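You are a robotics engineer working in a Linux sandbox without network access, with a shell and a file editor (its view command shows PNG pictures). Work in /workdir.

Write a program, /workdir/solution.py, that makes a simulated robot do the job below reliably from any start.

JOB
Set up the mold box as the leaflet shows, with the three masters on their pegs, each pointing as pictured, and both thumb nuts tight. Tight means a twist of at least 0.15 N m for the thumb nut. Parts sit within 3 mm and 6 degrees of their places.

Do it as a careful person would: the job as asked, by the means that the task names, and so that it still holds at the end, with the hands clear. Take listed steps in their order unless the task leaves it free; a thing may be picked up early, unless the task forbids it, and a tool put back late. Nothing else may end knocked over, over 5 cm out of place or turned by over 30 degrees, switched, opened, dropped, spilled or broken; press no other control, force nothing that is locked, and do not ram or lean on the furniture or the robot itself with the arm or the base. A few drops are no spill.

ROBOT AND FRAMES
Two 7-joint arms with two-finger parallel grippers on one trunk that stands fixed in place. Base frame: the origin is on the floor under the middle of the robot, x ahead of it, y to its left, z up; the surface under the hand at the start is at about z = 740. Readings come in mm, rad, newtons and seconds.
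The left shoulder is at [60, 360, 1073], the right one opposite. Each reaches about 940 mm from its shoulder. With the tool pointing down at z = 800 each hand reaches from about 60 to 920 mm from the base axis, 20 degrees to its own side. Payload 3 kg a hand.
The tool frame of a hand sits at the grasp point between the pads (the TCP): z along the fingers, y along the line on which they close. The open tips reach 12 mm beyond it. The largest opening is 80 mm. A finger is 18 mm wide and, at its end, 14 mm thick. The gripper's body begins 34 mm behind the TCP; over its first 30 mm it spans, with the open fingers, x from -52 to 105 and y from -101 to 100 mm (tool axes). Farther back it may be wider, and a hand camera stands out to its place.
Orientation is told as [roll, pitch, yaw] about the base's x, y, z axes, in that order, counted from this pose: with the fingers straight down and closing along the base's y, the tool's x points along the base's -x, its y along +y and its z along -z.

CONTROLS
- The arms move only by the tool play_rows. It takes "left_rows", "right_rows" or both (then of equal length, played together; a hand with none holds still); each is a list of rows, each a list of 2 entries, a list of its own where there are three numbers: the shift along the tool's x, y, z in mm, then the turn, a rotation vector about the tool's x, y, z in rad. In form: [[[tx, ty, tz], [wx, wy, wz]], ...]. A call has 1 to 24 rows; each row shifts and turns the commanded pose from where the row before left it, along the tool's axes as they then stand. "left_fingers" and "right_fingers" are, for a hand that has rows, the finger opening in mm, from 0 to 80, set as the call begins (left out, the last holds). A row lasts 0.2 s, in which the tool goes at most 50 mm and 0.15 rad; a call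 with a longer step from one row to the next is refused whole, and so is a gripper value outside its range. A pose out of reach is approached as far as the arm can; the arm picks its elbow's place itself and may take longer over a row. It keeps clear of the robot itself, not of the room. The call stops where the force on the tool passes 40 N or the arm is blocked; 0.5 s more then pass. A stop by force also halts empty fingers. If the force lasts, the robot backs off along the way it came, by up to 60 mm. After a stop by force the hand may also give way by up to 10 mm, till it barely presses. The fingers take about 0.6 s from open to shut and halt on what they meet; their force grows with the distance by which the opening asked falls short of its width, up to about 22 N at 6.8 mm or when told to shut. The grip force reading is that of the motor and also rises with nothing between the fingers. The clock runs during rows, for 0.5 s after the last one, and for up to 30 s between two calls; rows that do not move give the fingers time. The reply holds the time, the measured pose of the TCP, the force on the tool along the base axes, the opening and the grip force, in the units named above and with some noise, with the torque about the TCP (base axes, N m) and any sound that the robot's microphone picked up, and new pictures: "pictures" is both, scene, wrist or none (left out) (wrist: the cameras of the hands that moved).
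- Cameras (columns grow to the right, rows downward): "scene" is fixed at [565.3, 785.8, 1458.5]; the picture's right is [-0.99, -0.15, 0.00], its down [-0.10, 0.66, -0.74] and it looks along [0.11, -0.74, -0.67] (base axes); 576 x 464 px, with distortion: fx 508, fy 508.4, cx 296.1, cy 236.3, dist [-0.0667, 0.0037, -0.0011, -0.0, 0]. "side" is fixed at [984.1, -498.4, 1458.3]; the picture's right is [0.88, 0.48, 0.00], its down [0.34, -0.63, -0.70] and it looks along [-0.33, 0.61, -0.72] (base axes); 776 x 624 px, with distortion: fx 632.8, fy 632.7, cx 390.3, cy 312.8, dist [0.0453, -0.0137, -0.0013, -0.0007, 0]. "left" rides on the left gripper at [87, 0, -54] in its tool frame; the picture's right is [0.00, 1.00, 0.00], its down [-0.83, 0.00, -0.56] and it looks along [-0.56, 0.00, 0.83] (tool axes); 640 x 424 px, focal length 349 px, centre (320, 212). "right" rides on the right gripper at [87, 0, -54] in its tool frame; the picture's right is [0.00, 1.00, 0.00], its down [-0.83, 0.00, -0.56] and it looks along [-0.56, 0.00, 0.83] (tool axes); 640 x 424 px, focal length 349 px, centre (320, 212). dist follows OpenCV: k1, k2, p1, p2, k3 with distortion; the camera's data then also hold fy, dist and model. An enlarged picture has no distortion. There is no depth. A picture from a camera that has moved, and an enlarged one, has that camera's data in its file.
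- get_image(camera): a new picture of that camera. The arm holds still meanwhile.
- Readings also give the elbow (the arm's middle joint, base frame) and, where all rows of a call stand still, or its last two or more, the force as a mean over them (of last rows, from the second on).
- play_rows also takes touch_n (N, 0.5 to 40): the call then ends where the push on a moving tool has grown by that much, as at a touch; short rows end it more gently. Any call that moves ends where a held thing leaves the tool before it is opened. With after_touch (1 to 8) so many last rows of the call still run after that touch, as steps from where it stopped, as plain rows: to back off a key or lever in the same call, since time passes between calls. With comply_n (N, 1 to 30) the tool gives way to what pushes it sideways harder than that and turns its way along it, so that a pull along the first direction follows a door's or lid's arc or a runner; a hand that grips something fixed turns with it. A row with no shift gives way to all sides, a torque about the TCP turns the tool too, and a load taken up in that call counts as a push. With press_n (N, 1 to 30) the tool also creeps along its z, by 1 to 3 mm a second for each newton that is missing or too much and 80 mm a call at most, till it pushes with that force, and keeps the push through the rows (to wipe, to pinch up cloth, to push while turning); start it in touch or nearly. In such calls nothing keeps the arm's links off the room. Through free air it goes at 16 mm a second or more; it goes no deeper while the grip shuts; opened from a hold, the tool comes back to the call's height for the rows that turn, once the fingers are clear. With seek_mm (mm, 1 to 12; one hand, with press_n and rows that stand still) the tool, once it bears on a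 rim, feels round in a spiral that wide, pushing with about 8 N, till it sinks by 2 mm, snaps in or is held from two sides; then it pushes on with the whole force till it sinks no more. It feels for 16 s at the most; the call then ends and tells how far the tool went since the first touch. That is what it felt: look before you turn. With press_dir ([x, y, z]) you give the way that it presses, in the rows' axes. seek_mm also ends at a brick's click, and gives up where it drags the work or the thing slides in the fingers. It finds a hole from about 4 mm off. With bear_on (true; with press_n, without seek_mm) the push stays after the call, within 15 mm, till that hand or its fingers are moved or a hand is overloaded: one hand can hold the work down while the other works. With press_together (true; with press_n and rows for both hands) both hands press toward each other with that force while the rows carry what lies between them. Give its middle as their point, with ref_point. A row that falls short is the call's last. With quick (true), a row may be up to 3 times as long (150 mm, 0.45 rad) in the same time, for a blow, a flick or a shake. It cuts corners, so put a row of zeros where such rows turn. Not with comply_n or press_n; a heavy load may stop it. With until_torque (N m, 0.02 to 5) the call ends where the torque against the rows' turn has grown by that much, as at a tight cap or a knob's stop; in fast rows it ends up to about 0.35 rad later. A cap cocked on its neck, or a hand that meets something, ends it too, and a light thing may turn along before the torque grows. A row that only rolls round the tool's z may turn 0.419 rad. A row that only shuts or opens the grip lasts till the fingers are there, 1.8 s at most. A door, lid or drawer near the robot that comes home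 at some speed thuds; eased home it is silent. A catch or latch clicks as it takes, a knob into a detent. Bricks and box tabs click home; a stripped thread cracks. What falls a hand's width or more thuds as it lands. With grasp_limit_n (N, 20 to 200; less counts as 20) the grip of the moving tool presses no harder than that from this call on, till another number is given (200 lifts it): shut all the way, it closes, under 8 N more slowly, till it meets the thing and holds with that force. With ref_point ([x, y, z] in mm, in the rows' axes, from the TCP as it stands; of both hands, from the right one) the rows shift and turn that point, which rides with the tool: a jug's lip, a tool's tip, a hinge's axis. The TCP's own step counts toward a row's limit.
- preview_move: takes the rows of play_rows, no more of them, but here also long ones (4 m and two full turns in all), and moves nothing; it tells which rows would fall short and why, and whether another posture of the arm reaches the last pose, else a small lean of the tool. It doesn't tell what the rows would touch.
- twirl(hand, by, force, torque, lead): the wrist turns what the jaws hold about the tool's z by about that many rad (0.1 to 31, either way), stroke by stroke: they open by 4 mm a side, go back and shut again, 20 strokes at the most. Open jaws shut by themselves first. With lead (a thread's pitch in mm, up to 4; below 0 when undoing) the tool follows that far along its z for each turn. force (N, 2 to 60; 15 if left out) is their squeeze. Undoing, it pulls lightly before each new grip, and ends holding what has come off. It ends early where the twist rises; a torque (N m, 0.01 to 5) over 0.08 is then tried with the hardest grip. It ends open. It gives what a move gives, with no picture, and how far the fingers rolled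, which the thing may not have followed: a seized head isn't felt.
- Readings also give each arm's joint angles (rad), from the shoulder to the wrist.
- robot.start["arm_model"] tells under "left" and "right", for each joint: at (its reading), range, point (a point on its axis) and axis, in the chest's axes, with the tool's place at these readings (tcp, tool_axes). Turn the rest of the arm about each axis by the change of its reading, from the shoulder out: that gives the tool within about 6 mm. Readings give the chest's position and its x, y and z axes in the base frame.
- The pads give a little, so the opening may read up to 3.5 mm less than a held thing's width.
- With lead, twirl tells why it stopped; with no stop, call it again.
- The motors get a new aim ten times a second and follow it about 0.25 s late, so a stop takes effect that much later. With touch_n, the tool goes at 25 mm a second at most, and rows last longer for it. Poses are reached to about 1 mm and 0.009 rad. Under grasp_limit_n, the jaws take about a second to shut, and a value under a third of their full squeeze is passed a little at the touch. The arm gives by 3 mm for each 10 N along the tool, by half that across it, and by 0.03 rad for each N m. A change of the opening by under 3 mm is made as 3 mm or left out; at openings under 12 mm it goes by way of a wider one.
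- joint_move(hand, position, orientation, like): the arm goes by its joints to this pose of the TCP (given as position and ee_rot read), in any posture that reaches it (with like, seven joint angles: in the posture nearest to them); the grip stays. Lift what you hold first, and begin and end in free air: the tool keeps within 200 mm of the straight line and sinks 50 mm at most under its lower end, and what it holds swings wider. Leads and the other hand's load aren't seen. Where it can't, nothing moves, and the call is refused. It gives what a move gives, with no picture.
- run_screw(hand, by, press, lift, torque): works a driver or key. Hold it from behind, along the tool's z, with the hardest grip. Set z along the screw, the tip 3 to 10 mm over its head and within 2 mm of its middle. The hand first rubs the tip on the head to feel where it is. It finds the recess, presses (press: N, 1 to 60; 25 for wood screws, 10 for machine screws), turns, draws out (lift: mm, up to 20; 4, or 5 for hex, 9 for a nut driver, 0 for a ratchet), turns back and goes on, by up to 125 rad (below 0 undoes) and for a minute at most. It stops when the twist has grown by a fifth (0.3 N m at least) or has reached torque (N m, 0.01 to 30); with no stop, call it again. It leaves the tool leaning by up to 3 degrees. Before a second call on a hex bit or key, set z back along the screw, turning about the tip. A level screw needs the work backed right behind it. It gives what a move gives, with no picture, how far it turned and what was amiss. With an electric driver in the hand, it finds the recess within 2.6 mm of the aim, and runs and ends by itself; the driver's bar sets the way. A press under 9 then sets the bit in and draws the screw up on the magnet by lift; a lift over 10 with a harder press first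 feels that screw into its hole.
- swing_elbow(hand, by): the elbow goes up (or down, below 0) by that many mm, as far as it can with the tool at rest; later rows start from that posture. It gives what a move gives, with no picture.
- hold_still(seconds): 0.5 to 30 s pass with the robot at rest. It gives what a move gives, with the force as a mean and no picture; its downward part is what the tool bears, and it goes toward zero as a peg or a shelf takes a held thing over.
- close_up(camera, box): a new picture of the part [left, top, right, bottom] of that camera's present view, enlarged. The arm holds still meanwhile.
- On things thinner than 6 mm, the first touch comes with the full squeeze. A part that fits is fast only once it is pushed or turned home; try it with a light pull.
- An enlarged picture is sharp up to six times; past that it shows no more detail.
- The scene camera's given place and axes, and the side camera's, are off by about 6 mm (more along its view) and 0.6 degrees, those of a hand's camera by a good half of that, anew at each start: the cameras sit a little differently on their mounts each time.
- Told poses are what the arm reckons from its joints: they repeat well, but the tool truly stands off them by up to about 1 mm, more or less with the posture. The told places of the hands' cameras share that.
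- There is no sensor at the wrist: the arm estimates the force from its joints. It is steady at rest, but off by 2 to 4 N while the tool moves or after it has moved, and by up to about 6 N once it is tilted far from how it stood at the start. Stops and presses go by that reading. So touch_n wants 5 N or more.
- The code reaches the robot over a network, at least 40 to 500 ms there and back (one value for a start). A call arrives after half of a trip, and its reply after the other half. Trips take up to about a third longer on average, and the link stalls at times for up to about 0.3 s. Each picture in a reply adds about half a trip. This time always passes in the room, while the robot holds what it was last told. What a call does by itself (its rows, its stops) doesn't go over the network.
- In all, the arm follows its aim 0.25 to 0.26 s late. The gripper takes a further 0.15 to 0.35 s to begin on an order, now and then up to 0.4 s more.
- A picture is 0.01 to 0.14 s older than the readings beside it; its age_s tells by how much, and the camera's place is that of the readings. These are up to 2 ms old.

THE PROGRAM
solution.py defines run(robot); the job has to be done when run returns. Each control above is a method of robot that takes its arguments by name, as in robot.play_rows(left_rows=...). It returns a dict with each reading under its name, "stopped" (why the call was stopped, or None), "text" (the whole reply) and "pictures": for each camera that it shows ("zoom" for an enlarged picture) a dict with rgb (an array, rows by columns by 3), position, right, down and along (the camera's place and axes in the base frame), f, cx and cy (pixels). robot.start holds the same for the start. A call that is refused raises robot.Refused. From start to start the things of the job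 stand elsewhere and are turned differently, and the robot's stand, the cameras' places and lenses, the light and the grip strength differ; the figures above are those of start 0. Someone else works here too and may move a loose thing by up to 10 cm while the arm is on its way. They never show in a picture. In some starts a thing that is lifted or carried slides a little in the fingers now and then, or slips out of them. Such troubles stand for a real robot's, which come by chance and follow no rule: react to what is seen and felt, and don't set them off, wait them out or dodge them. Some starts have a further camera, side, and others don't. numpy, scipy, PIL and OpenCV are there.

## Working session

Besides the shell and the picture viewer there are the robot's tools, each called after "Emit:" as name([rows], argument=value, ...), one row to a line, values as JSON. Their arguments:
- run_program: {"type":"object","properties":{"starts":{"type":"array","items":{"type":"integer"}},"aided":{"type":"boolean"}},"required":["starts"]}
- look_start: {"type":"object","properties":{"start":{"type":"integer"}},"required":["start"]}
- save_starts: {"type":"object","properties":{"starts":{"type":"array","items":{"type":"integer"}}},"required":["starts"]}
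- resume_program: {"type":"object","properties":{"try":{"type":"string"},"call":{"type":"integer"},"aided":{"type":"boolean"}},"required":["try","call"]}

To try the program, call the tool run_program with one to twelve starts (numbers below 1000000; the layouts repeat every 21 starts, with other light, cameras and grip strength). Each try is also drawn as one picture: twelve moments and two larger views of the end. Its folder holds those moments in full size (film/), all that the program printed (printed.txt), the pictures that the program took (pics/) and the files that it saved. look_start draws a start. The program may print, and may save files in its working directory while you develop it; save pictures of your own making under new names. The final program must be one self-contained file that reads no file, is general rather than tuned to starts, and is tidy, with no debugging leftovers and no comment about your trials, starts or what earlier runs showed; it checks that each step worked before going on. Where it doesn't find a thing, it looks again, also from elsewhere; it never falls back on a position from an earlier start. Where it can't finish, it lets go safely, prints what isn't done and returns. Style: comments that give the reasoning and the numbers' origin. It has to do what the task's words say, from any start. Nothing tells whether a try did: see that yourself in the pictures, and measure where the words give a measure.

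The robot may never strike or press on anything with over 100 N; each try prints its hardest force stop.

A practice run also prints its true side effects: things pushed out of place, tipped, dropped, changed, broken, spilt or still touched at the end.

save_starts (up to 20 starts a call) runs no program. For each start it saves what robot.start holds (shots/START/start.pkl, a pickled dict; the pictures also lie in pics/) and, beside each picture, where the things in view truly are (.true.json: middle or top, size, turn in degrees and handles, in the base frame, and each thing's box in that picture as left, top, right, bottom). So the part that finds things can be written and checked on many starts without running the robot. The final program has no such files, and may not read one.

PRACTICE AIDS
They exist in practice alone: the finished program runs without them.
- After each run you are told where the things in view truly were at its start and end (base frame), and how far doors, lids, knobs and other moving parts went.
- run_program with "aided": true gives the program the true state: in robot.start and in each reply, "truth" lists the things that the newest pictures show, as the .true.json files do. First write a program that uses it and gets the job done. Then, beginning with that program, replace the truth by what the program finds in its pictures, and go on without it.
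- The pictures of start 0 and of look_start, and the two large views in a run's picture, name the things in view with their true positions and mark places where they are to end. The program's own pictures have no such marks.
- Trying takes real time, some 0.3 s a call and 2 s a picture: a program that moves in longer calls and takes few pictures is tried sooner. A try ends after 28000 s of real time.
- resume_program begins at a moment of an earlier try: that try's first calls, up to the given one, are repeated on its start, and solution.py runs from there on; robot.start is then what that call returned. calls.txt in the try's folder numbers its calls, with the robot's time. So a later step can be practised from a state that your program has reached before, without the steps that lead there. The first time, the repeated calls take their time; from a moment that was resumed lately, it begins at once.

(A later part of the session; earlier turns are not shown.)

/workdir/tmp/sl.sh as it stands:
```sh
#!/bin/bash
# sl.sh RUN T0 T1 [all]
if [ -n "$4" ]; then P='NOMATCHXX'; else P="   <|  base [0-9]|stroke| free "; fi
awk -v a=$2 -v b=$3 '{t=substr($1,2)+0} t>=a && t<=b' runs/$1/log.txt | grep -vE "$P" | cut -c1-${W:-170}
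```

```bash
cd /workdir && grep -E "STEP|TROUBLE" runs/010_start0/log.txt | cut -c1-100 | head -32; W=190 tmp/sl.sh 010_start0 835 1010 | head -50
```

```text
[64] STEP star (0.0 0.0 0.0 | 0.0 0.0 0.0)
[118] STEP heart (-34.0 0.0 0.0 | 0.0 0.0 180.0)
[170] STEP drop (34.0 0.0 0.0 | 0.0 0.0 0.0)
[221] STEP short wall (-56.0 0.0 -8.0 | -0.0 -0.0 -90.0)
[242] TROUBLE the short wall slipped out of the fingers 
[285] STEP short wall (56.0 0.0 -8.0 | 0.0 0.0 90.0)
[346] TROUBLE no short wall can be found 
[400] TROUBLE no short wall can be found 
[458] TROUBLE no short wall can be found 
[512] TROUBLE no short wall can be found 
[605] STEP long wall (0.0 36.0 -8.0 | 0.0 0.0 0.0)
[645] STEP long wall (-0.0 -36.0 -8.0 | 0.0 0.0 180.0)
[696] STEP clamp bar (-75.0 0.0 40.0 | -0.0 -0.0 -90.0)
[710] TROUBLE the fingers met something on their way to the clamp bar 
[725] TROUBLE the fingers met something on their way to the clamp bar 
[783] STEP clamp bar (75.0 0.0 40.0 | 0.0 0.0 90.0)
[824] STEP thumb nut (-75.0 0.0 49.5 | 0.0 0.0 180.0)
[849] TROUBLE the thumb nut slipped out of the fingers 
[1147] STEP thumb nut (75.0 0.0 49.5 | 0.0 0.0 0.0)
[1548] TROUBLE the thumb nut doesn't come tight 
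[1894] TROUBLE the thumb nut doesn't come tight 
[2240] TROUBLE the thumb nut doesn't come tight 
[2582] TROUBLE the thumb nut doesn't come tight 
[2930] TROUBLE the thumb nut doesn't come tight 
[3281] TROUBLE the thumb nut doesn't come tight 
[3626] TROUBLE the thumb nut doesn't come tight 
[3978] TROUBLE the thumb nut doesn't come tight 
[4330] TROUBLE the thumb nut doesn't come tight 
[4675] TROUBLE the thumb nut doesn't come tight 
[839]   at grasp (0.2 0.7 0.0 | -0.2 0.1 -0.0)
[842]   load 164 0.71 0.84/53 (-0.3 0.6 0.6 | 0.3 0.6 -1.1) w 23.7 true-est [0.1, 0.1, -1.7] dyaw 65 tilt 0
[845]  aside thumb nut cost 1.0 (628.0 30.0 740.0 | 0.0 0.0 20.0)
[849] TROUBLE the thumb nut slipped out of the fingers 
[849]  grasp thumb nut left cost 12.6 grip (1.1 -4.1 16.9 | 19.6 25.6 -73.2) open 45
[864]   locate thumb nut [165, 166] 0.98 0.65/104 (875.9 81.7 739.4 | -11.1 13.6 -106.2) true-est [1.4, -0.3, 0.9] dyaw 172 tilt 0
[869]   at grasp (-0.4 0.4 -0.4 | 0.1 0.1 0.1)
[871]   load 167 0.88 0.80/48 (-1.3 2.4 1.6 | 13.5 8.0 -8.2) w 24.1 true-est [-0.7, 0.1, -0.4] dyaw -179 tilt 1
[875]  aside thumb nut cost 1.0 (628.0 30.0 740.0 | -0.0 -0.0 -140.0)
[898]  grasp thumb nut left cost 0.0 grip (0.0 0.0 15.5 | 0.0 0.0 105.0) open 45
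[910]   locate thumb nut [168, 169] 0.90 0.61/128 (628.4 29.8 739.1 | 0.0 0.0 -140.9) true-est [-0.4, -0.8, 0.9] dyaw 179 tilt 0
[916]   at grasp (0.5 0.7 0.2 | -0.2 -0.1 -0.1)
[918]   load 170 1.00 0.81/42 (-0.1 0.2 0.9 | -0.0 0.4 -1.3) w 23.1 true-est [0.3, -0.6, 0.2] dyaw -180 tilt 0
[926]   load 171 1.00 0.80/41 (0.0 -0.2 0.1 | -0.2 -0.6 0.0) w 22.8 true-est [0.2, -0.7, -0.2] dyaw 173 tilt 0
[928]   load 172 0.98 0.79/41 (-0.0 -0.0 0.1 | 0.2 0.3 0.0) w 22.8 true-est [-0.1, -0.4, 0.4] dyaw 173 tilt 0
[929]   hover (-0.2 0.6 0.1 | 0.1 0.4 0.1)
[932]   down 8 0.1 [-3.2  0.7  7.7]
[932]   in (-0.1 0.5 6.8 | 0.1 0.3 0.1) [-3.2  0.7  7.7]
```

```bash
cd /workdir && cat src/55_find.py src/50_fit.py
```

```text
# ---------------------------------------------------------------------------
# Finding things without knowing where they are
# ---------------------------------------------------------------------------

# The work area as a grid seen from above: rows run along x, columns along y.
AREA_LOW, AREA_HIGH, CELL = np.array([380.0, -640.0]), np.array([1120.0, 720.0]), 2.0
GRID = np.stack(np.meshgrid(*[np.arange(a, b, CELL) for a, b in zip(AREA_LOW, AREA_HIGH)],
                            indexing="ij"), -1)


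def fill(image, pixels, value):
    hull = cv2.convexHull(np.round(np.clip(pixels, -2e4, 2e4) * 16).astype(np.int32))
    cv2.fillConvexPoly(image, hull, value, cv2.LINE_8, 4)


def covered(view, things, margin=2):
    """The pixels that the fingers and these (shape, pose) pairs take up."""
    mask = np.zeros(view.rgb.shape[:2], np.uint8)
    for shape, place in list(things) + fingers_in(view):
        for prism in shape.prisms:
            pixels, depth = view.project(apply(place, prism.corners))
            if np.any(depth > 1):
                fill(mask, pixels, 1)
    return cv2.dilate(mask, np.ones((2 * margin + 1,) * 2, np.uint8)) > 0


def from_above(views, colours, z, skip=()):
    """Per colour, its mean likeness over the views at each cell, at that height."""
    points = np.dstack([GRID, np.full(GRID.shape[:2], z)])
    sums, count = np.zeros((len(colours),) + GRID.shape[:2], np.float32), 0
    for view in views:
        pixels, depth = view.project(points)
        seen = view.shows(pixels) & (depth > 20)
        seen &= sample(covered(view, skip).astype(np.float32), pixels) < 0.5
        count = count + seen
        for total, colour in zip(sums, colours):
            total += seen * sample(likeness(view, colour), pixels)
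    return sums / np.maximum(count, 1).astype(np.float32)


def best_patches(chart, inside, around, yaws, count=1):
    """Poses (on the table) at which the outline `inside` has most of the chart and the
    rest of the outline `around` least. The best comes first; they lie well apart."""
    chart = cv2.resize(chart, None, fx=0.5, fy=0.5, interpolation=cv2.INTER_AREA)
    half = int(np.linalg.norm(around, axis=1).max() / (2 * CELL)) + 1
    scores = []
    for yaw in yaws:
        stencil = np.zeros((2 * half + 1,) * 2, np.float32)
        for outline, value in ((around, -1), (inside, 1)):
            fill(stencil, (outline @ about_z(yaw)[:2, :2].T)[:, ::-1] / (2 * CELL) + half, value)
        stencil /= np.where(stencil > 0, np.sum(stencil > 0), np.sum(stencil < 0))
        scores.append(cv2.filter2D(chart, -1, stencil, borderType=cv2.BORDER_CONSTANT))
    scores, places = np.array(scores), []
    for _ in range(count):
        k, i, j = np.unravel_index(np.argmax(scores), scores.shape)
        places.append(pose((*(GRID[2 * i, 2 * j] + CELL / 2), TABLE_Z), about_z(yaws[k])))
        scores[:, max(i - half // 2, 0):i + half // 2, max(j - half // 2, 0):j + half // 2] = -1
    return places


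def outline_planes(view, colour, level, near, radius, skip):
    """Planes through the camera that touch the patch of this colour about `near`.

    Rows are a normal (outward) and its distance from the origin. Where the
    patch meets something that may hide the rest of it, it gives none.
    """
    hidden = covered(view, skip)
    hidden[:2], hidden[-2:], hidden[:, :2], hidden[:, -2:] = True, True, True, True
    centre, depth = view.project(near)
    span = radius * view.f / max(depth, 1)
    rows, columns = np.ogrid[:hidden.shape[0], :hidden.shape[1]]
    away = np.hypot(columns - centre[0], rows - centre[1]) / span
    mask = ((likeness(view, colour) > level) & ~hidden & (away < 1.8)).astype(np.uint8)
    # Opening takes away threads of shadow, about 2 mm wide, that join it to other patches.
    size = max(2, round(2 * view.f / max(depth, 100)))
    labels = cv2.connectedComponents(cv2.morphologyEx(mask, cv2.MORPH_OPEN, np.ones((size, size))))[1]
    votes = np.bincount(labels.ravel(), np.exp(-2 * away ** 2).ravel())
    if len(votes) < 2 or depth < 20:
        return np.zeros((0, 4))
    patch = cv2.dilate((labels == 1 + np.argmax(votes[1:])).astype(np.uint8), np.ones((3, 3))) & mask
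    pixels = np.argwhere(patch)[:, ::-1]
    doubtful = cv2.dilate((hidden | (away >= 1.8)).astype(np.uint8), np.ones((5, 5)))
    planes = []
    for way in arc(1, count=24):
        touch = pixels[np.argmax(pixels @ way)]
        if not doubtful[touch[1], touch[0]]:
            line = touch + 0.5 * way + np.outer((1, -1), (-way[1], way[0]))
            normal = unit(np.cross(*view.rays(line)))
            planes.append(np.r_[normal, normal @ view.camera[:3, 3]])
    return np.reshape(planes, (-1, 4))


def all_attitudes():
    """Rotations about 18 degrees apart: 125 ways up, spread as on a sunflower, by 20 turns."""
    k = np.arange(124)
    up, around = 1 - k / 61.5, k * 2.39996
    ups = np.c_[np.sqrt(1 - up ** 2) * np.cos(around), np.sqrt(1 - up ** 2) * np.sin(around), up]
    return np.array([swing((0, 0, 1), u) @ about_z(a) for u in ups for a in np.arange(20) * 18 * DEG])


ATTITUDES = all_attitudes()


def poses_within(kind, planes, count=5):
    """The poses, unlike each other, in which the part best touches all the planes."""
    normals, distances = planes[:, :3], planes[:, 3]
    corners = (kind.corners - kind.middle).astype(np.float32)
    turned = (normals @ ATTITUDES).astype(np.float32)
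    gaps = distances - (turned @ corners.T).max(2)
    shifts = gaps @ np.linalg.pinv(normals).T
    misfit = np.abs(gaps - shifts @ normals.T).mean(1)
    # Parts mostly lie the right way up, so those attitudes are always tried.
    tried = np.r_[np.argsort(misfit)[:40], np.argsort(misfit[:20])[:6]]
    results = []
    for axes, shift in zip(ATTITUDES[tried], shifts[tried]):
        for width in (8, 4, 2, 2, 1, 1, 1):
            levers = corners[np.argmax(normals @ axes @ corners.T, 1)] @ axes.T
            miss = distances - np.sum(normals * (levers + shift), 1)
            slopes = np.c_[normals, np.cross(levers, normals)]
            weighted = slopes.T / (1 + (miss / width) ** 2)
            change = np.linalg.solve(weighted @ slopes + np.diag([.01] * 3 + [10] * 3), weighted @ miss)
            axes, shift = turn(change[3:]) @ axes, shift + change[:3]
        place = pose(shift - axes @ kind.middle, axes)
        sunk = max(0, TABLE_Z - 2 - apply(place, kind.corners)[:, 2].min())
        results.append((np.minimum(np.abs(miss), 3).mean() + 0.2 * sunk, place))
    places = []
    for _, place in sorted(results, key=lambda result: result[0]):
        if len(places) < count and all(unlike(kind, place, other) > 3 for other in places):
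            places.append(place)
    return places


def unlike(kind, a, b):
    """How far the part's corners at one pose are from its corners at the other, at the most."""
    gaps = apply(a, kind.corners)[:, None] - apply(b, kind.corners)
    return np.linalg.norm(gaps, axis=2).min(1).max()


def marking_strength(kind, place, views, others=()):
    """How clearly a master's socket shows, or None where it faces away."""
    scores = []
    for view in views:
        # At a grazing view the rim can't be told from the face's own edges.
        facing = unit(place[:3, 3] - view.camera[:3, 3]) @ place[:3, 2]
        found = find_edges(kind, place, view, list(others) + fingers_in(view), 1.0)
        if facing > 0.35 and found is not None and np.sum(found[2] < 0) > 12:
            offsets, strength, grain = (x[found[2] < 0] for x in found[3:])
            spread = 0.25 + 0.5 * grain[:, None]
            scores.append(np.max(strength * np.exp(-0.5 * (offsets / spread) ** 2), 1).mean())
    return max(scores, default=None)


def right_way_round(kind, place, views, others=()):
    """Of the poses that differ only in the socket, the one that the pictures bear out.

    A socket that shows nowhere is on the side that faces away, or else down."""
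    def score(p):
        strength = marking_strength(kind, p, views, others)
        return (0.3 if strength is None else strength) + 0.02 * p[2, 2]
    return max((place @ t for t in kind.looks), key=score) if kind in MASTERS else place


def look_alikes(kind, things):
    """Those of the things whose colour could pass for this kind's."""
    return [(shape, place) for shape, place in things
            if shape is LEAFLET or shape.colour == kind.colour or (shape is BASE and kind is BAR)]


def overturned(kind, place):
    """The pose in which the part's bulk is where it is, but the other way up."""
    height = {NUT: 19, BAR: 9.5, SHORT_WALL: WALL_HEIGHT, LONG_WALL: WALL_HEIGHT}[kind]
    return place @ pose((0, 0, height), turn((math.pi, 0, 0)))


def identify(kinds, near, views, others, guess=None):
    """Which of these kinds (of one colour) lies about `near`, and its fitted pose."""
    colour, radius = kinds[0].colour, kinds[0].radius
    skip, relief = look_alikes(kinds[0], others), Relief(others)
    found = [(kinds[0], Fit(guess))]

    def attempt(kind, start, reaches=(2.5, 1.2, 0.8)):
        result = fit(kind, start, views, stiffness(3, 8), reaches, others)
        found.append((kind, at_rest(kind, result, views, relief, others)))
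        found.sort(key=lambda item: -item[1].score)
        return result.place

    if guess is not None:
        attempt(kinds[0], guess, (4, 2, 1))
    for level in (0.55, 0.8, 0.25):
        if found[0][1].support > 0.9:
            break
        planes = [outline_planes(view, colour, level, near, radius, skip) for view in views]
        for kind in kinds if sum(len(p) >= 8 for p in planes) >= 2 else ():
            for start in poses_within(kind, np.concatenate(planes)):
                attempt(kind, start)
    kind, best = found[0]
    if best.support > 0 and kind in MASTERS:
        best.place = right_way_round(kind, best.place, views, others)
    elif best.support > 0:
        for height in (0, -5, 5) if kind is NUT else (0,):
            attempt(kind, raised(overturned(kind, best.place), height))
    return found[0]


# ---------------------------------------------------------------------------
# Fitting a shape's pose to the edges in pictures
# ---------------------------------------------------------------------------


def sample(image, pixels):
    pixels = pixels.astype(np.float32)
    return cv2.remap(image, pixels[..., 0], pixels[..., 1], cv2.INTER_LINEAR,
                     borderMode=cv2.BORDER_REPLICATE)


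def find_edges(shape, place, view, others, reach):
    """Searches across each visible edge, `reach` mm to either side.

    Returns the points, their across directions and kinds, the offsets (mm) and
    strengths (0 to 1) of the three best candidates, and the size of a pixel there.
    """
    points, ways, across, kind = shape.seen_edges(place, view, others)
    if len(points) < 3:
        return None
    grain = view.project(points)[1] / view.f
    step = np.maximum(0.6 * grain, reach / 14)
    count = int(np.clip(np.max(reach / step), 4, 14)) + 3
    offsets = step[:, None] * np.arange(-count, count + 1)
    line = points[:, None] + offsets[..., None] * across[:, None]
    # Three lines side by side average the grain away.
    lines = [view.project(line + k * (step[:, None] * ways)[:, None])[0] for k in (-1.5, 0, 1.5)]
    colours = np.mean([sample(view.rgb, pixels) for pixels in lines], 0)
    contrast = np.linalg.norm(colours[:, 2:] - colours[:, :-2], axis=2)
    strength = contrast ** 2 / (contrast ** 2 + (5 + 0.06 * colours[:, 1:-1].mean(2)) ** 2)
    peak = (contrast[:, 2:-2] >= contrast[:, 1:-3]) & (contrast[:, 2:-2] > contrast[:, 3:-1])
    strength = strength[:, 2:-2] * peak * view.shows(lines[1][:, 3:-3], 1)
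    if shape.colour:
        # The silhouette has the part's colour inside only, a crease on both sides.
        # Sheen washes the colour out, so an edge without it still counts a little.
        own = sample(likeness(view, shape.colour), lines[1])
        inner, outer = own[:, :-6], own[:, 6:]
        gate = np.select([kind[:, None] > 0, kind[:, None] == 0],
                         [np.clip(1.5 * (inner - outer), 0, 1),
                          np.minimum(inner, outer)], np.maximum(inner, outer))
        strength *= 0.25 + 0.75 * gate
    # Beside a strong edge, the ripples of the lens's sharpening count for little.
    strength *= np.sqrt(contrast[:, 2:-2] / (1e-3 + cv2.dilate(contrast, np.ones((1, 9)))[:, 2:-2]))
    best = np.argsort(-strength, 1)[:, :3]
    before, top, after = (np.take_along_axis(contrast, best + k, 1) for k in (1, 2, 3))
    between = np.clip(0.5 * (after - before) / np.maximum(2 * top - before - after, 1e-3), -.5, .5)
    found = np.take_along_axis(offsets, best + 3, 1) + between * step[:, None]
    return points, across, kind, found, np.take_along_axis(strength, best, 1), grain


def nudged(place, change):
    """The pose after a small shift and turn (six numbers) in its own frame."""
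    return place @ pose(change[:3], turn(change[3:6]))


def difference(place, reference):
    change = inverse(reference) @ place
    return np.r_[change[:3, 3], turn_of(change[:3, :3])]


def stiffness(mm, degrees):
    """A prior's weights, from the spreads expected along and about a pose's axes."""
    return np.diag(np.r_[np.ones(3) * mm, np.ones(3) * degrees * DEG] ** -2.0)


def carried_over(prior, place):
    """A prior in one frame's axes, for a thing that has this pose in that frame."""
    axes = place[:3, :3]
    change = np.block([[axes, np.cross(place[:3, 3], axes.T).T], [np.zeros((3, 3)), axes]])
    return change.T @ prior @ change


class Fit:
    """A pose with the share of the expected edges that were found: its support.

    For a coloured part that counts the silhouette, and `detail` the lines within.
    """

    def __init__(self, place, support=0.0, detail=0.0, count=0, weights=None):
        self.place, self.support, self.detail = place, support, detail
        self.count, self.weights = count, weights

    @property
    def score(self):
        return self.support + 0.4 * self.detail


def fit(shape, place, views, prior, reaches=(4, 1.5, 0.8), others=(), anchor=None):
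    """Refines the pose, held to `anchor` (else to where it starts) by the prior."""
    anchor = place if anchor is None else anchor
    result = Fit(place)
    for reach in reaches:
        found = [find_edges(shape, place, v, list(others) + fingers_in(v), reach) for v in views]
        found = [f for f in found if f is not None]
        if not found:
            return Fit(place)
        points, across, kind, offsets, strength, grain = map(np.concatenate, zip(*found))
        across = across @ place[:3, :3]
        # A seventh unknown lets the silhouette be some 0.2 mm too wide or narrow all round,
        # as blur and sheen make it; else that would be taken for distance.
        slopes = np.c_[across, np.cross(apply(inverse(place), points), across), kind > 0]
        held = block_diag(prior, 0.2 ** -2)
        # An edge is good to half a pixel and the model to 0.1 mm; neighbours err
        # alike, so that many points count as no more than about 60.
        noise = np.hypot(0.5 * grain, 0.1)
        trust = np.where(kind == 0, 0.5, 1) * min(1, 60 / len(points))
        off_anchor, change = np.r_[difference(place, anchor), 0], np.zeros(7)
        for width in np.geomspace(0.7 * reach, 0.2 * reach, 8):
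            spread = np.maximum(width, 1.5 * noise)[:, None]
            miss = offsets - (slopes @ change)[:, None]
            share = strength * np.exp(-0.5 * (miss / spread) ** 2)
            share /= share.sum(1, keepdims=True) + 0.15
            weight = trust / np.maximum(noise, 0.25 * width) ** 2
            weights = slopes.T @ (slopes * (weight * share.sum(1))[:, None])
            pull = slopes.T @ (weight * np.sum(share * offsets, 1))
            change = np.linalg.solve(weights + held, pull - held @ off_anchor)
        place = nudged(place, change)
        miss = np.abs(offsets - (slopes[:, :6] @ change[:6])[:, None])
        hit = np.max(np.minimum(2 * strength, 1) * (miss < 0.25 + 2 * noise[:, None]), 1)
        counted = kind > 0 if shape.colour and np.any(kind > 0) else kind < 2
        result = Fit(place, hit[counted].mean(), hit[~counted].sum() / (np.sum(~counted) + 5),
                     int(counted.sum()), weights[:6, :6])
    return result
```

```bash
cd /workdir && W=190 tmp/sl.sh 010_start0 1147 1260 | head -20;  W=190 tmp/sl.sh 010_start0 824 840; grep -n "NUT\b" src/40_parts.py | head; sed -n '/^def thumb\|^NUT = /,+14p' src/40_parts.py
```

```text
[1147]   confirm thumb nut 174 0.92 0.80/64 (-0.3 -0.1 0.7 | 0.3 -0.6 0.3) true-est [-0.1, 0.1, 1.7] dyaw 129 tilt 0
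[1147] STEP thumb nut (75.0 0.0 49.5 | 0.0 0.0 0.0)
[1157]  grasp thumb nut right cost 8.0 grip (0.0 0.0 -1.5 | 0.0 180.0 0.0) open 45
[1170]   locate thumb nut [178, 179] 0.98 0.69/126 (752.9 -153.1 745.7 | 0.0 0.0 -41.2) true-est [0.1, 1.1, 2.3] dyaw 26 tilt 180
[1176]   at grasp (-0.2 0.2 -0.6 | 0.1 0.0 -0.4)
[1178]   load 180 0.80 0.74/38 (0.1 -0.3 0.0 | 0.9 -0.5 1.7) w 24.2 true-est [0.7, 1.0, 2.3] dyaw 24 tilt 180
[1187]   load 181 0.88 0.71/47 (-0.0 0.1 -0.0 | 0.1 -0.1 0.1) w 24.2 true-est [-1.7, 0.8, 2.7] dyaw 24 tilt 179
[1189]   load 182 0.88 0.71/47 (0.0 -0.1 -0.0 | -0.1 0.1 0.1) w 24.2 true-est [-1.9, 0.8, 2.6] dyaw 23 tilt 178
[1191]   hover (0.3 -0.1 -0.3 | 0.1 -0.3 0.0)
[1193]   down 8 -1.9 [3.4 1.1 1.4]
[1193]   in (0.0 -1.0 4.8 | -0.1 -0.2 0.1) [3.4 1.1 1.4]
[824]   confirm clamp bar 161 0.84 0.72/138 (0.4 -0.1 0.4 | -0.4 0.2 -0.2) true-est [-0.0, 0.3, -0.6] dyaw 0 tilt 0
[824] STEP thumb nut (-75.0 0.0 49.5 | 0.0 0.0 180.0)
[824]  grasp thumb nut right cost 8.5 grip (0.6 -1.1 15.4 | 12.6 -7.3 119.5) open 45
[833]   locate thumb nut [162, 163] 0.97 0.60/128 (838.2 -208.6 749.0 | -0.3 -0.4 -101.5) true-est [-0.2, 0.6, -1.0] dyaw 63 tilt 0
[839]   at grasp (0.2 0.7 0.0 | -0.2 0.1 -0.0)
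179:NUT = Kind("thumb nut", "yellow", [Prism(arc(12.5), 5, 14), Prism(arc(7, count=20), 0, 5)],
NUT = Kind("thumb nut", "yellow", [Prism(arc(12.5), 5, 14), Prism(arc(7, count=20), 0, 5)],
           [way for a in range(0, 180, 15) for way in flank_jaws(a, (0, 0, 9.5), (6, 8.5, 11))],
           1.5, [marking(arc(4.1), 14, 1), marking(arc(4.1), 0, 1, -1)],
           alike=[pose(axes=about_z(a * DEG)) for a in range(30, 360, 30)])


def finger_prisms(opening):
    """The fingers as the hand's own camera has them in its way (tool frame)."""
    half = opening / 2
    profile = np.array([(0, 12), (0, -6.5), (7, -6.5), (11, -22), (11, -36), (27, -36),
                        (27, -20), (14.5, -6), (14.5, 12)]) + (half, 0)
    across = pose(axes=np.array([[0, 1, 0], [0, 0, 1], [1, 0, 0.0]]).T)
    return [Prism(profile, -9.3, 9.3, across), Prism((profile * (-1, 1))[::-1], -9.3, 9.3, across)]
```

```bash
cd /workdir && python tmp/show.py 010_start0 b178 b179 b180 178 b162 b163 b164 b169
```

```text
(no output)
```

View /workdir/tmp/m1.png

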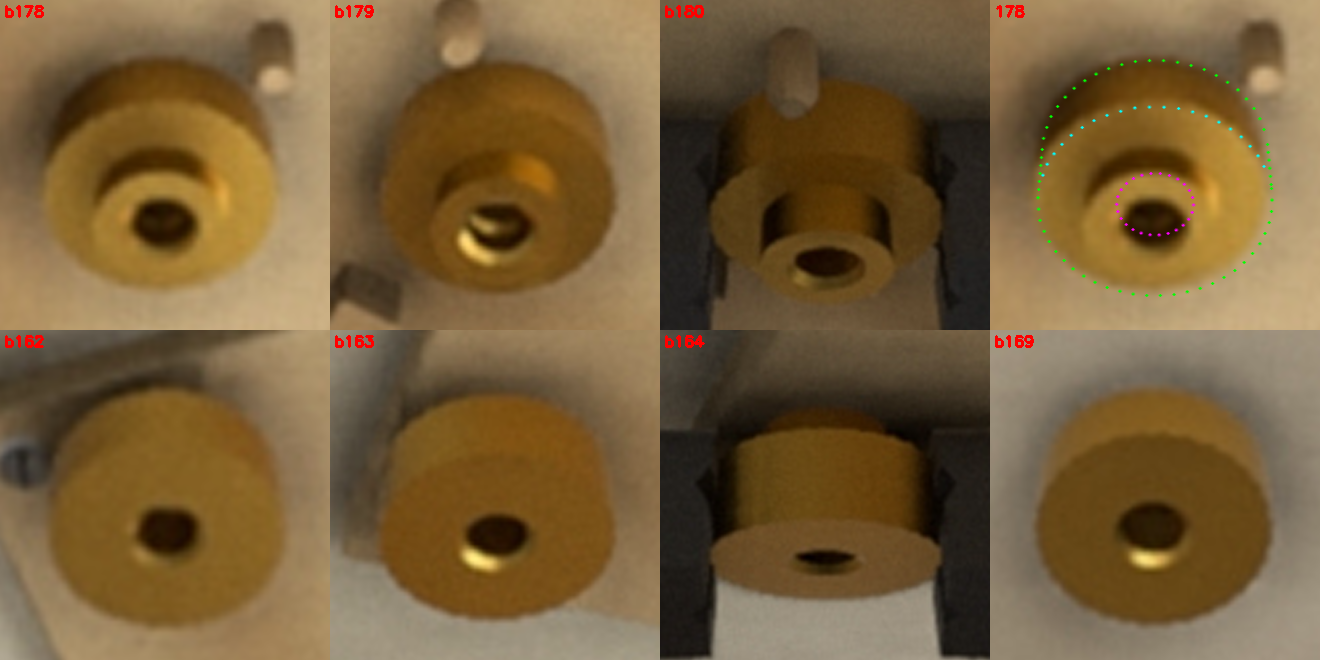

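```bash
cd /workdir && cat src/60_scene.py
```

```text
# ---------------------------------------------------------------------------
# What is known of the table
# ---------------------------------------------------------------------------

FLAT = stiffness((8, 8, 0.01), (0.01, 0.01, 4))  # a thing that stands on a known level
# Starting points for the fit of a base that is only roughly known.
ROUND_ABOUT = [pose((x, y, 0), about_z(a * DEG)) for x in (0, -8, 8) for y in (0, -8, 8) for a in (0, -7, 7)]


def find_base(views, box=BASE, within=True):
    """The base's pose from scratch; the orange triangle tells its front from its back."""
    chart = within * from_above(views, ["dark"] if box is BASE else ["dark", "teal"], BASE_TOP).sum(0)
    results = [fit(box, raised(place, BASE_TOP - TABLE_Z) @ way, views, FLAT, (10, 6, 4))
               for place in best_patches(chart, rectangle(-102, 102, -68, 68),
                                         rectangle(-118, 118, -84, 84), np.arange(0, 180, 4) * DEG, 3)
               for way in ([np.eye(4)] if box is BASE else ROUND_ABOUT)]
    place = max(results, key=lambda result: result.support * result.count / (result.count + 100)).place
    spots = at_height(TRIANGLE.mean(0) + np.mgrid[-8:9, -8:9].reshape(2, -1).T, 0)

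    def orange(p):
        return sum(sample(likeness(v, "orange"), v.project(apply(p, spots))[0][None]).sum()
                   for v in views if v.shows(v.project(apply(p, spots))[0]).all())
    return max((place, place @ HALF_TURN), key=orange)


def find_pads(views):
    """Where one hand's pictures show its own pads, as a fitted pose in its tool frame."""
    view = copy.copy(views[0])
    view.rgb = np.median([v.rgb for v in views], 0)
    view.camera, view.opening = inverse(view.tool) @ view.camera, None
    lines, inward = pad_lines(views[0].opening)
    shifts = np.mgrid[-12:13, -12:13, -12:13].reshape(3, -1).T
    light = np.log(view.rgb.mean(2) + 5)
    outer, inner = (sample(light, view.project(shifts[:, None] + lines.edges[:, :3] + k * inward)[0])
                    for k in (-0.8, 0.8))
    start = pose(shifts[np.argmax(np.sum(outer - inner, 1))])
    return fit(lines, start, [view], stiffness(3, 0.02), (1.2, 0.8, 0.5))


def calibrate(arms, views, base):
    """Finds how the hand cameras truly sit, and with that the base's pose.

    The pads, always in view, fix where a camera is. The base, flat and the same
    from every side, fixes how it is turned. The views are corrected in place.
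    """
    names = [arm.name for arm in arms]

    def sighting(name, camera, result, true, mm, degrees):
        scatter = np.linalg.inv(result.weights + 1e-6 * np.eye(6)) + np.linalg.inv(stiffness(mm, degrees))
        return (6 * names.index(name), camera, inverse(camera) @ result.place, true,
                np.linalg.cholesky(np.linalg.inv(scatter)).T)

    def residuals(x, sightings):
        # The brief gives the mounts as off by some 4 mm and 0.35 degrees.
        out = [x[:12] / np.tile([4, 4, 4, 0.35 * DEG, 0.35 * DEG, 0.35 * DEG], 2)]
        for k, camera, seen, true, root in sightings:
            true = nudged(base, (x[12], x[13], 0, 0, 0, x[14])) if true is None else true
            out.append(root @ difference(true, nudged(camera, x[k:k + 6]) @ seen))
        return np.concatenate(out)

    for reaches in ((10, 6, 3, 1.5, 0.8), (2, 1, 0.6)):
        sightings = []
        for arm in arms:
            own = [view for view in views if view.hand == arm.name]
            pads = find_pads(own)
            if pads.support > 0.6:
                sightings.append(sighting(arm.name, arm.mount, pads, np.eye(4), 0.1, 5))
            for view in own:
                result = fit(BASE, base, [view], stiffness(10, 1), reaches)
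                if result.support > 0.7 and result.count > 150:
                    # Beside the edges' noise, the told tool pose errs by some 0.7 mm.
                    sightings.append(sighting(arm.name, view.camera, result, None, 0.7, 0.15))
        x = least_squares(residuals, np.zeros(15), args=(sightings,), loss="soft_l1",
                          x_scale=[1, 1, 1, .005, .005, .005] * 2 + [1, 1, .005]).x
        base = nudged(base, (x[12], x[13], 0, 0, 0, x[14]))
        for k, arm in enumerate(arms):
            arm.mount = nudged(arm.mount, x[6 * k:6 * k + 6])
        for view in views:
            view.camera = view.tool @ arms[names.index(view.hand)].mount
    return base


def find_flat(shape, starts, views):
    """The best fit of a thing that stands on the table, from these rough poses."""
    return max((fit(shape, start, views, FLAT, (6, 3, 1.5)) for start in starts),
               key=lambda result: result.support)


def read_drawing(view, leaflet):
    """Each master's seat on the base as the leaflet's drawing from above has it."""
    place = fit(LEAFLET, leaflet, [view], stiffness(4, 1), (3, 1.5, 0.8)).place @ DRAWING
    slips = np.mgrid[-4:5, -4:5].reshape(2, -1, 1).transpose(1, 2, 0) / 2  # up to 2 mm each way

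    def mean(image, points, seat):
        drawn = DRAWING_SCALE * apply(seat, at_height((points + slips).reshape(-1, 2), 0))
        return sample(image, view.project(apply(place, drawn))[0].reshape(len(slips), -1, 2)).mean(1)

    def clear_best(options, score):
        scores = [np.max(score(option)) for option in options]
        if sorted(scores)[-2] > 0.85 * max(scores) - 0.01:
            raise Trouble("the leaflet's drawing is not clear")
        return options[np.argmax(scores)]

    # The triangle tells which way round the base is drawn.
    core = (TRIANGLE + 2 * TRIANGLE.mean(0)) / 3
    place = place @ clear_best([np.eye(4), HALF_TURN], lambda way: mean(likeness(view, "orange"), core, way))
    seats, light = {}, view.rgb.max(2) / view.table.max()
    for kind in MASTERS:
        # Colour tells the peg. It blurs more than brightness, which tells the way it points.
        peg = clear_best([pose((k * PEG_PITCH, 0, 0)) for k in (-1, 0, 1)],
                         lambda seat: mean(likeness(view, kind.colour), arc(4), seat))
        rim, ways = along_outline(kind.prisms[0].outline, 1.0)
        outward = ways[:, ::-1] * (1, -1)
        seats[kind] = clear_best([peg @ pose(axes=about_z(q * math.pi / 2)) for q in range(4)],
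                                 lambda seat: mean(light, rim - 1.6 * outward, seat)
                                 - mean(light, rim + 0.3 * outward, seat))
    return seats


def nearest_views(views, point, count=3):
    """The views that show the point largest, clear of the picture's edge and the fingers."""
    def distance(view):
        pixels, depth = view.project(point)
        clear = view.shows(pixels, 15) and not covered(view, [], 15)[tuple(pixels.astype(int)[::-1])]
        return depth / view.f + (0 if clear else 100)
    return sorted(views, key=distance)[:count]


class Part:
    def __init__(self, kind, place):
        self.kind, self.place = kind, place

    @property
    def middle(self):
        return apply(self.place, self.kind.middle)


def upright_wall(part):
    return part.kind in WALLS and tilt(part.place) < 20 * DEG


class Scene:
    """The fixtures, the base, the parts that lie about and those that sit in the box."""

    def __init__(self, views, base):
        self.base, self.base_lost, self.loose, self.seated, self.last_seen = base, False, [], [], {}
        table, wood, white = from_above(views, ["table", "wood", "white"], TABLE_Z + 6)
        rows = cv2.blur(table.mean(1)[:, None], (1, 3))[:, 0]
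        self.table_edge = GRID[np.argmax(rows[4:110] - rows[:106]) + 2, 0, 0]
        wood[GRID[..., 0] < self.table_edge] = 0
        near_square = np.arange(-8, 9, 2) * DEG
        woods = best_patches(wood, rectangle(-105, 105, -98, 98), rectangle(-125, 125, -118, 118),
                             near_square, 2)
        woods = [[place @ pose((0, v, 0)) for v in (-8, 0, 8)] for place in woods]
        # The rack is the one under the long walls.
        teal = from_above(views, ["teal"], TABLE_Z + 40)[0]
        woods.sort(key=lambda starts: teal[np.abs(GRID - starts[1][:2, 3]).max(2) < 105].sum())
        self.board, self.rack = (find_flat(shape, starts, views).place
                                 for shape, starts in zip((BOARD, RACK), woods))
        white[GRID[..., 0] < self.table_edge + 100] = 0
        feet = best_patches(white, rectangle(-210, 210, 0, 20), rectangle(-240, 240, -20, 20),
                            np.arange(-120, -59, 1.5) * DEG, 2)
        self.leaflet = find_flat(LEAFLET, [foot @ pose((u, v, 0)) for foot in feet
                                           for u in (-5, 5) for v in (-8, 0, 8)], views).place
        for k, x in enumerate(RACK_SLOTS):
            self.loose.append(Part(LONG_WALL if k % 2 else SHORT_WALL,
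                                   self.rack @ pose((x, 0, 5), about_z(math.pi / 2))))

    def things(self, without=None):
        """All that is known to stand on the table, as (shape, pose) pairs."""
        return ([(BASE, self.base), (RACK, self.rack), (BOARD, self.board), (LEAFLET, self.leaflet)]
                + [(kind, self.base @ seat) for kind, seat in self.seated]
                + [(part.kind, part.place) for part in self.loose if part is not without])

    def box(self):
        """The base with what is seated on it, as one shape. The walls' edges count too, but only
        once all four are in: till they interlock, each can lean by 5 degrees."""
        if not self.seated:
            return BASE
        box = copy.copy(BASE)
        carried = [(kind, Prism(p.outline, p.z0, p.z1, seat @ p.frame))
                   for kind, seat in self.seated for p in kind.prisms]
        box.prisms = BASE.prisms + [prism for _, prism in carried]
        walls = [prism.edges(6) for kind, prism in carried if kind in WALLS]
        box.edges = np.concatenate([BASE.edges] + (walls if len(walls) == 4 else []))
        return box

    def lying(self, kind):
        return [part for part in self.loose if part.kind is kind]

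    def forget(self, part):
        self.loose.remove(part)
        self.last_seen[part.kind] = part.middle

    def shown(self, kind, place, views, others):
        """The share of the part's visible outline that has its colour just inside, or None."""
        values = []
        for view in views:
            points, _, across, sort = kind.seen_edges(place, view, others + fingers_in(view))
            pixels = view.project((points - 2 * across)[sort > 0])[0]
            if len(pixels) > 15:
                values.append(sample(likeness(view, kind.colour), pixels[None])[0])
        return np.concatenate(values).mean() if values else None

    def update(self, views, families):
        """Forgets parts of these families that are gone from their places, and finds new ones."""
        for kinds in families:
            for part in [part for part in self.loose if part.kind in kinds]:
                share = self.shown(part.kind, part.place, views, self.things(part))
                if share is not None and share < 0.3:
                    self.forget(part)
            for near in self.patches(kinds, views):
                kind, result = identify(kinds, near, nearest_views(views, near), self.things())
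                if result.support > 0.55:
                    self.loose.append(Part(kind, result.place))

    def patches(self, kinds, views):
        """Middles of the patches of the kinds' colour that no known thing accounts for."""
        skip, found = look_alikes(kinds[0], self.things()), []
        chart = from_above(views, [kinds[0].colour], TABLE_Z + 14, skip)[0]
        chart[GRID[..., 0] < self.table_edge + 4] = 0
        chart[apply(inverse(self.leaflet), at_height(GRID.reshape(-1, 2), 0))[:, 1].reshape(chart.shape) > 120] = 0
        mask = cv2.morphologyEx((chart > 0.4).astype(np.uint8), cv2.MORPH_OPEN, np.ones((3, 3)))
        _, _, stats, middles = cv2.connectedComponentsWithStats(mask)
        # In mm^2, a patch is from a third to four times the part's face.
        face = np.prod(np.sort(np.ptp(kinds[0].corners, axis=0))[1:])
        for size, middle in zip(stats[1:, cv2.CC_STAT_AREA] * CELL ** 2, middles[1:]):
            if 0.15 * face < size < 4 * face:
                found.append(np.r_[AREA_LOW + CELL * middle[::-1], TABLE_Z + 12])
        return found


FAMILIES = ((HEART,), (DROP,), (STAR, NUT), (BAR,), (SHORT_WALL,), (LONG_WALL,))
```

```bash
cd /workdir && cat src/40_parts.py | sed -n 1,182p
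```

```text
# ---------------------------------------------------------------------------
# The things of the job. All sizes are measured in rectified hand-camera pictures.
# ---------------------------------------------------------------------------

# The base's frame lies in the middle of its top face: x along its length, FRONT at -y.
BASE_TOP = TABLE_Z + 16
PEG_PITCH, PEG_HEIGHT = 34.0, 6.3
STUD_X, STUD_HEIGHT = 75.0, 63.0
SHORT_WALL_X, LONG_WALL_Y, GROOVE_DEPTH = 56.0, 36.0, 8.0
WALL_HEIGHT, WALL_THICKNESS = 48.0, 5.0
WALL_TOP = WALL_HEIGHT - GROOVE_DEPTH
BAR_TOP = WALL_TOP + 9.5
TRIANGLE = np.array([(-42, -49), (-36, -60.5), (-30, -49)])
# A prism drawn in x and z: its outline's y becomes z, its height runs along -y.
UPRIGHT = pose(axes=turn((math.pi / 2, 0, 0)))


def mirrored(half):
    """A closed outline from its right half, given from the bottom up."""
    half = np.asarray(half, float)
    return np.r_[half, (half * (-1, 1))[::-1][half[::-1, 0] > 0]]


def block(x0, x1, y0, y1, z0, z1):
    return Prism(rectangle(min(x0, x1), max(x0, x1), min(y0, y1), max(y0, y1)), z0, z1)


def base_shape():
    x, y, w = SHORT_WALL_X, LONG_WALL_Y, 2.9  # half a groove's width at its rim
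    quarter = np.array([(x + w, y - w), (90.6, y - w), (90.6, y + w), (x + w, y + w),
                        (x + w, 55.6), (x - w, 55.6), (x - w, y + w)])
    rims = [rectangle(w - x, x - w, w - y, y - w), mirrored(np.r_[(quarter * (1, -1))[::-1], quarter])]
    pegs = [k * PEG_PITCH for k in (-1, 0, 1)]
    prisms = [block(-102, 102, -68, 68, -16, 0)]
    prisms += [Prism(arc(3.0, (u, 0), count=16), 0, STUD_HEIGHT - 1) for u in (-STUD_X, STUD_X)]
    prisms += [block(u - 2.9, u + 2.9, -2.9, 2.9, 0, PEG_HEIGHT - 1.2) for u in pegs]
    marks = [marking(rim, 0, 3) for rim in rims] + [marking(TRIANGLE, 0, 1.5)]
    marks += [marking(rectangle(u - 2, u + 2, -2, 2), PEG_HEIGHT, 2) for u in pegs]
    return Shape(prisms, 3, None, marks, edged=3)


BASE = base_shape()
# The rack's and the board's frames lie on the table under their middles.
RACK = Shape([block(-105, 105, -105, 105, 0, 14)], 4, "wood")
RACK_SLOTS = (-81, -27, 27, 81)  # short, long, short, long wall; they stand 5 mm up
BOARD = Shape([block(-105, 105, -90, 90, 0, 8)]
              + [block(20, 100, v - 3.8, v + 3.8, 8, 16) for v in (-25, 25)]
              + [Prism(arc(2.5, (-15, v), count=12), 8, 16) for v in (-35, 35)], 4, "wood", edged=1)
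# The leaflet's frame lies under the middle of its foot, x to the reader's right. The
# A3 sheet leans back 30 degrees; its drawing "from above" is at 0.451 of full size.
SHEET = pose((0, 0, 5), turn((60 * DEG, 0, 0)))
DRAWING, DRAWING_SCALE = SHEET @ pose((150.5, 64, 0)), 0.451


def leaflet_shape():
    edge = marking(rectangle(-102, 102, -68, 68) * DRAWING_SCALE, 0, 1.5)
    edge[:, :3] = apply(DRAWING, edge[:, :3])
    for k in (3, 6, 9):
        edge[:, k:k + 3] = edge[:, k:k + 3] @ SHEET[:3, :3].T
    return Shape([Prism(rectangle(-210, 210, 0, 297), -0.5, 0, SHEET)], 6, None, [edge])


LEAFLET = leaflet_shape()
HALF_TURN = pose(axes=about_z(math.pi))


def jaws(closing, approach, centre, depths, cost=0.0, far_side=0.0):
    """Ways to hold a part, as (tool pose in the part's frame, cost).

    The pads close along `closing` at `centre`, with the TCP one of the `depths` short
    of it (the first is the firmest). The hand may lean about the closing line, and may
    have its camera on either side; towards the part's middle that costs `far_side`.
    """
    ways = []
    for sign in (1, -1):
        y, z = sign * np.array(closing, float), np.array(approach, float)
        for lean in range(-90, 90, 6):
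            axes = np.c_[np.cross(y, z), y, z] @ turn((0, lean * DEG, 0))
            extra = abs(lean) / 24 + far_side * (axes[0, 0] * centre[0] < 0)
            ways += [(pose(centre - depth * axes[:, 2], axes), cost + extra + 0.6 * k)
                     for k, depth in enumerate(depths)]
    return ways


def flank_jaws(degrees, centre, depths, cost=0.0, far_side=0.0):
    """Holds by the sides, from the part's top or, if it lies on that, from its underside.
    Those are only shallow, which leaves room for the hand that takes it over."""
    closing = (math.cos(degrees * DEG), math.sin(degrees * DEG), 0)
    return (jaws(closing, (0, 0, -1), centre, depths, cost, far_side)
            + jaws(closing, (0, 0, 1), centre, depths[-1:], cost))


class Kind(Shape):
    """A sort of loose part. Its frame lies in its underside, on its hole's axis.

    `alike` are the turns that leave it the same for the job, `looks` those that
    only its socket tells apart.
    """

    def __init__(self, name, colour, prisms, ways, gap=1.5, markings=(), alike=(), looks=()):
        super().__init__(prisms, gap, colour, markings)
        self.name, self.alike, self.looks = name, [np.eye(4), *alike], [np.eye(4), *looks]
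        self.middle = (self.corners.min(0) + self.corners.max(0)) / 2
        self.radius = np.linalg.norm(self.corners - self.middle, axis=1).max()
        self.points = np.r_[self.edges[:, :3], self.corners].astype(np.float32)
        self.holds = self.centred(*(np.array(column) for column in zip(*ways)))
        self.grips, self.widths, self.costs = self.holds

    def centred(self, grips, costs):
        """Those grips that have some of the part between the pads, moved along their closing
        lines to its middle; with their widths and costs."""
        # The pads are 18 mm wide, and reach from 6 mm behind the TCP to 11 beyond.
        x, y, z = np.moveaxis((self.points - grips[:, None, :3, 3]) @ grips[:, :3, :3], -1, 0)
        between = (np.abs(x) < 9) & (z > -6) & (z < 11)
        low, high = np.where(between, y, 99).min(1), np.where(between, y, -99).max(1)
        grips[:, :3, 3] += grips[:, :3, 1] * ((low + high) / 2)[:, None]
        return [column[high > low] for column in (grips, high - low, costs)]


def master(name, colour, outline, holds, depths=(8, 10.5, 13.5), fold=1):
    """A master is 16 mm high, points along its +y and has a square socket underneath."""
    ways = [way for degrees, y, cost in holds for way in flank_jaws(degrees, (0, y, 8), depths, cost)]
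    turns = [pose(axes=about_z(2 * math.pi * k / fold)) for k in range(fold)]
    return Kind(name, colour, [Prism(outline, 0, 16)], ways, 1.5,
                [marking(rectangle(-3.22, 3.22, -3.22, 3.22), 0, 0.8, -1)],
                looks=turns[1:] + [t @ pose((0, 0, 16), turn((0, math.pi, 0))) for t in turns])


def heart_outline():
    """The classic heart curve, 28 mm wide; the socket is 3.1 mm nearer the tip than its origin."""
    t = np.linspace(0, 2 * math.pi, 40, endpoint=False)
    y = 13 * np.cos(t) - 5 * np.cos(2 * t) - 2 * np.cos(3 * t) - np.cos(4 * t)
    return np.c_[14 * np.sin(t) ** 3, -0.875 * y - 3.1]


def wall(name, colour, length, slot_x, slots_up):
    """Slots go half way through and are chamfered where they open."""
    slot = np.array([(2.85 + 2, 0), (2.85, 2.5), (2.85, 24)])
    half = np.r_[slot * (-1, 1) + (slot_x, 0), slot[::-1] + (slot_x, 0),
                 [(length / 2, 0), (length / 2, WALL_HEIGHT)]]
    if slots_up:
        half = (half * (1, -1) + (0, WALL_HEIGHT))[::-1]
    prism = Prism(mirrored(half), -WALL_THICKNESS / 2, WALL_THICKNESS / 2, UPRIGHT)
    ways = []
    for side in (-1, 1):
        # Held 20 mm off its middle, a wall lets the finger's root pass the stud beside it,
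        # and the camera sees its near end.
        for x in (20,) if slots_up else (20, 35):
            ways += flank_jaws(90, (side * x, 0, 24), (22, 25), far_side=1.5)
        # A wall that lies flat can only be taken across its height.
        for face in (-1, 1):
            for x in (0, length / 2 - 30, length / 2 - 9):
                ways += jaws((0, 0, 1), (0, face, 0), (side * x, 0, 24), (6, 10.5))
    return Kind(name, colour, [prism], ways, 2.5, alike=[HALF_TURN])


def bar():
    """Its z = 0 is the underside of its body; the feet reach 4.5 mm lower."""
    prism = Prism(mirrored([(39.5, 0), (42, -4.5), (52, -4.5), (52, 9.5)]), -10, 10, UPRIGHT)
    ways = []
    for x in (-28, -14, 0, 14, 28):
        ways += flank_jaws(90, (x, 0, 4.75), (6.5, 9, 12), abs(x) / 28)
        ways += [way for face in (-1, 1) for way in jaws((0, 0, 1), (0, face, 0), (x, 0, 4.75), (9,))]
    return Kind("clamp bar", "black", [prism], ways, 2,
                [marking(arc(3.6), 9.5, 1), marking(arc(3.6), 0, 1, -1)], alike=[HALF_TURN])


# The masters' holds: closing direction, where along their y, and a cost for the less steady.
HEART = master("heart", "red", heart_outline(), [(90, 0, 0), (0, -6.5, 0.3), (45, -4, 0.6), (135, -4, 0.6)])
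STAR = master("star", "yellow", arc(1, start=90, end=450, count=10) * np.tile([[14.5], [8.7]], (5, 1)),
              [(90 + 72 * k, 0, 0) for k in range(5)], (11.5, 13.5), fold=5)
DROP = master("drop", "blue", np.r_[arc(11.4, (0, -2.35), 146.2, 393.8, 24), [(0, 18.15)]],
              [(0, -2.35, 0.2), (34, -2.35, 0), (146, -2.35, 0), (90, 0, 0.8)])
MASTERS = (HEART, STAR, DROP)
SHORT_WALL = wall("short wall", "white", 110, LONG_WALL_Y, True)
LONG_WALL = wall("long wall", "teal", 180, SHORT_WALL_X, False)
WALLS = (SHORT_WALL, LONG_WALL)
BAR = bar()
NUT = Kind("thumb nut", "yellow", [Prism(arc(12.5), 5, 14), Prism(arc(7, count=20), 0, 5)],
           [way for a in range(0, 180, 15) for way in flank_jaws(a, (0, 0, 9.5), (6, 8.5, 11))],
           1.5, [marking(arc(4.1), 14, 1), marking(arc(4.1), 0, 1, -1)],
           alike=[pose(axes=about_z(a * DEG)) for a in range(30, 360, 30)])
```

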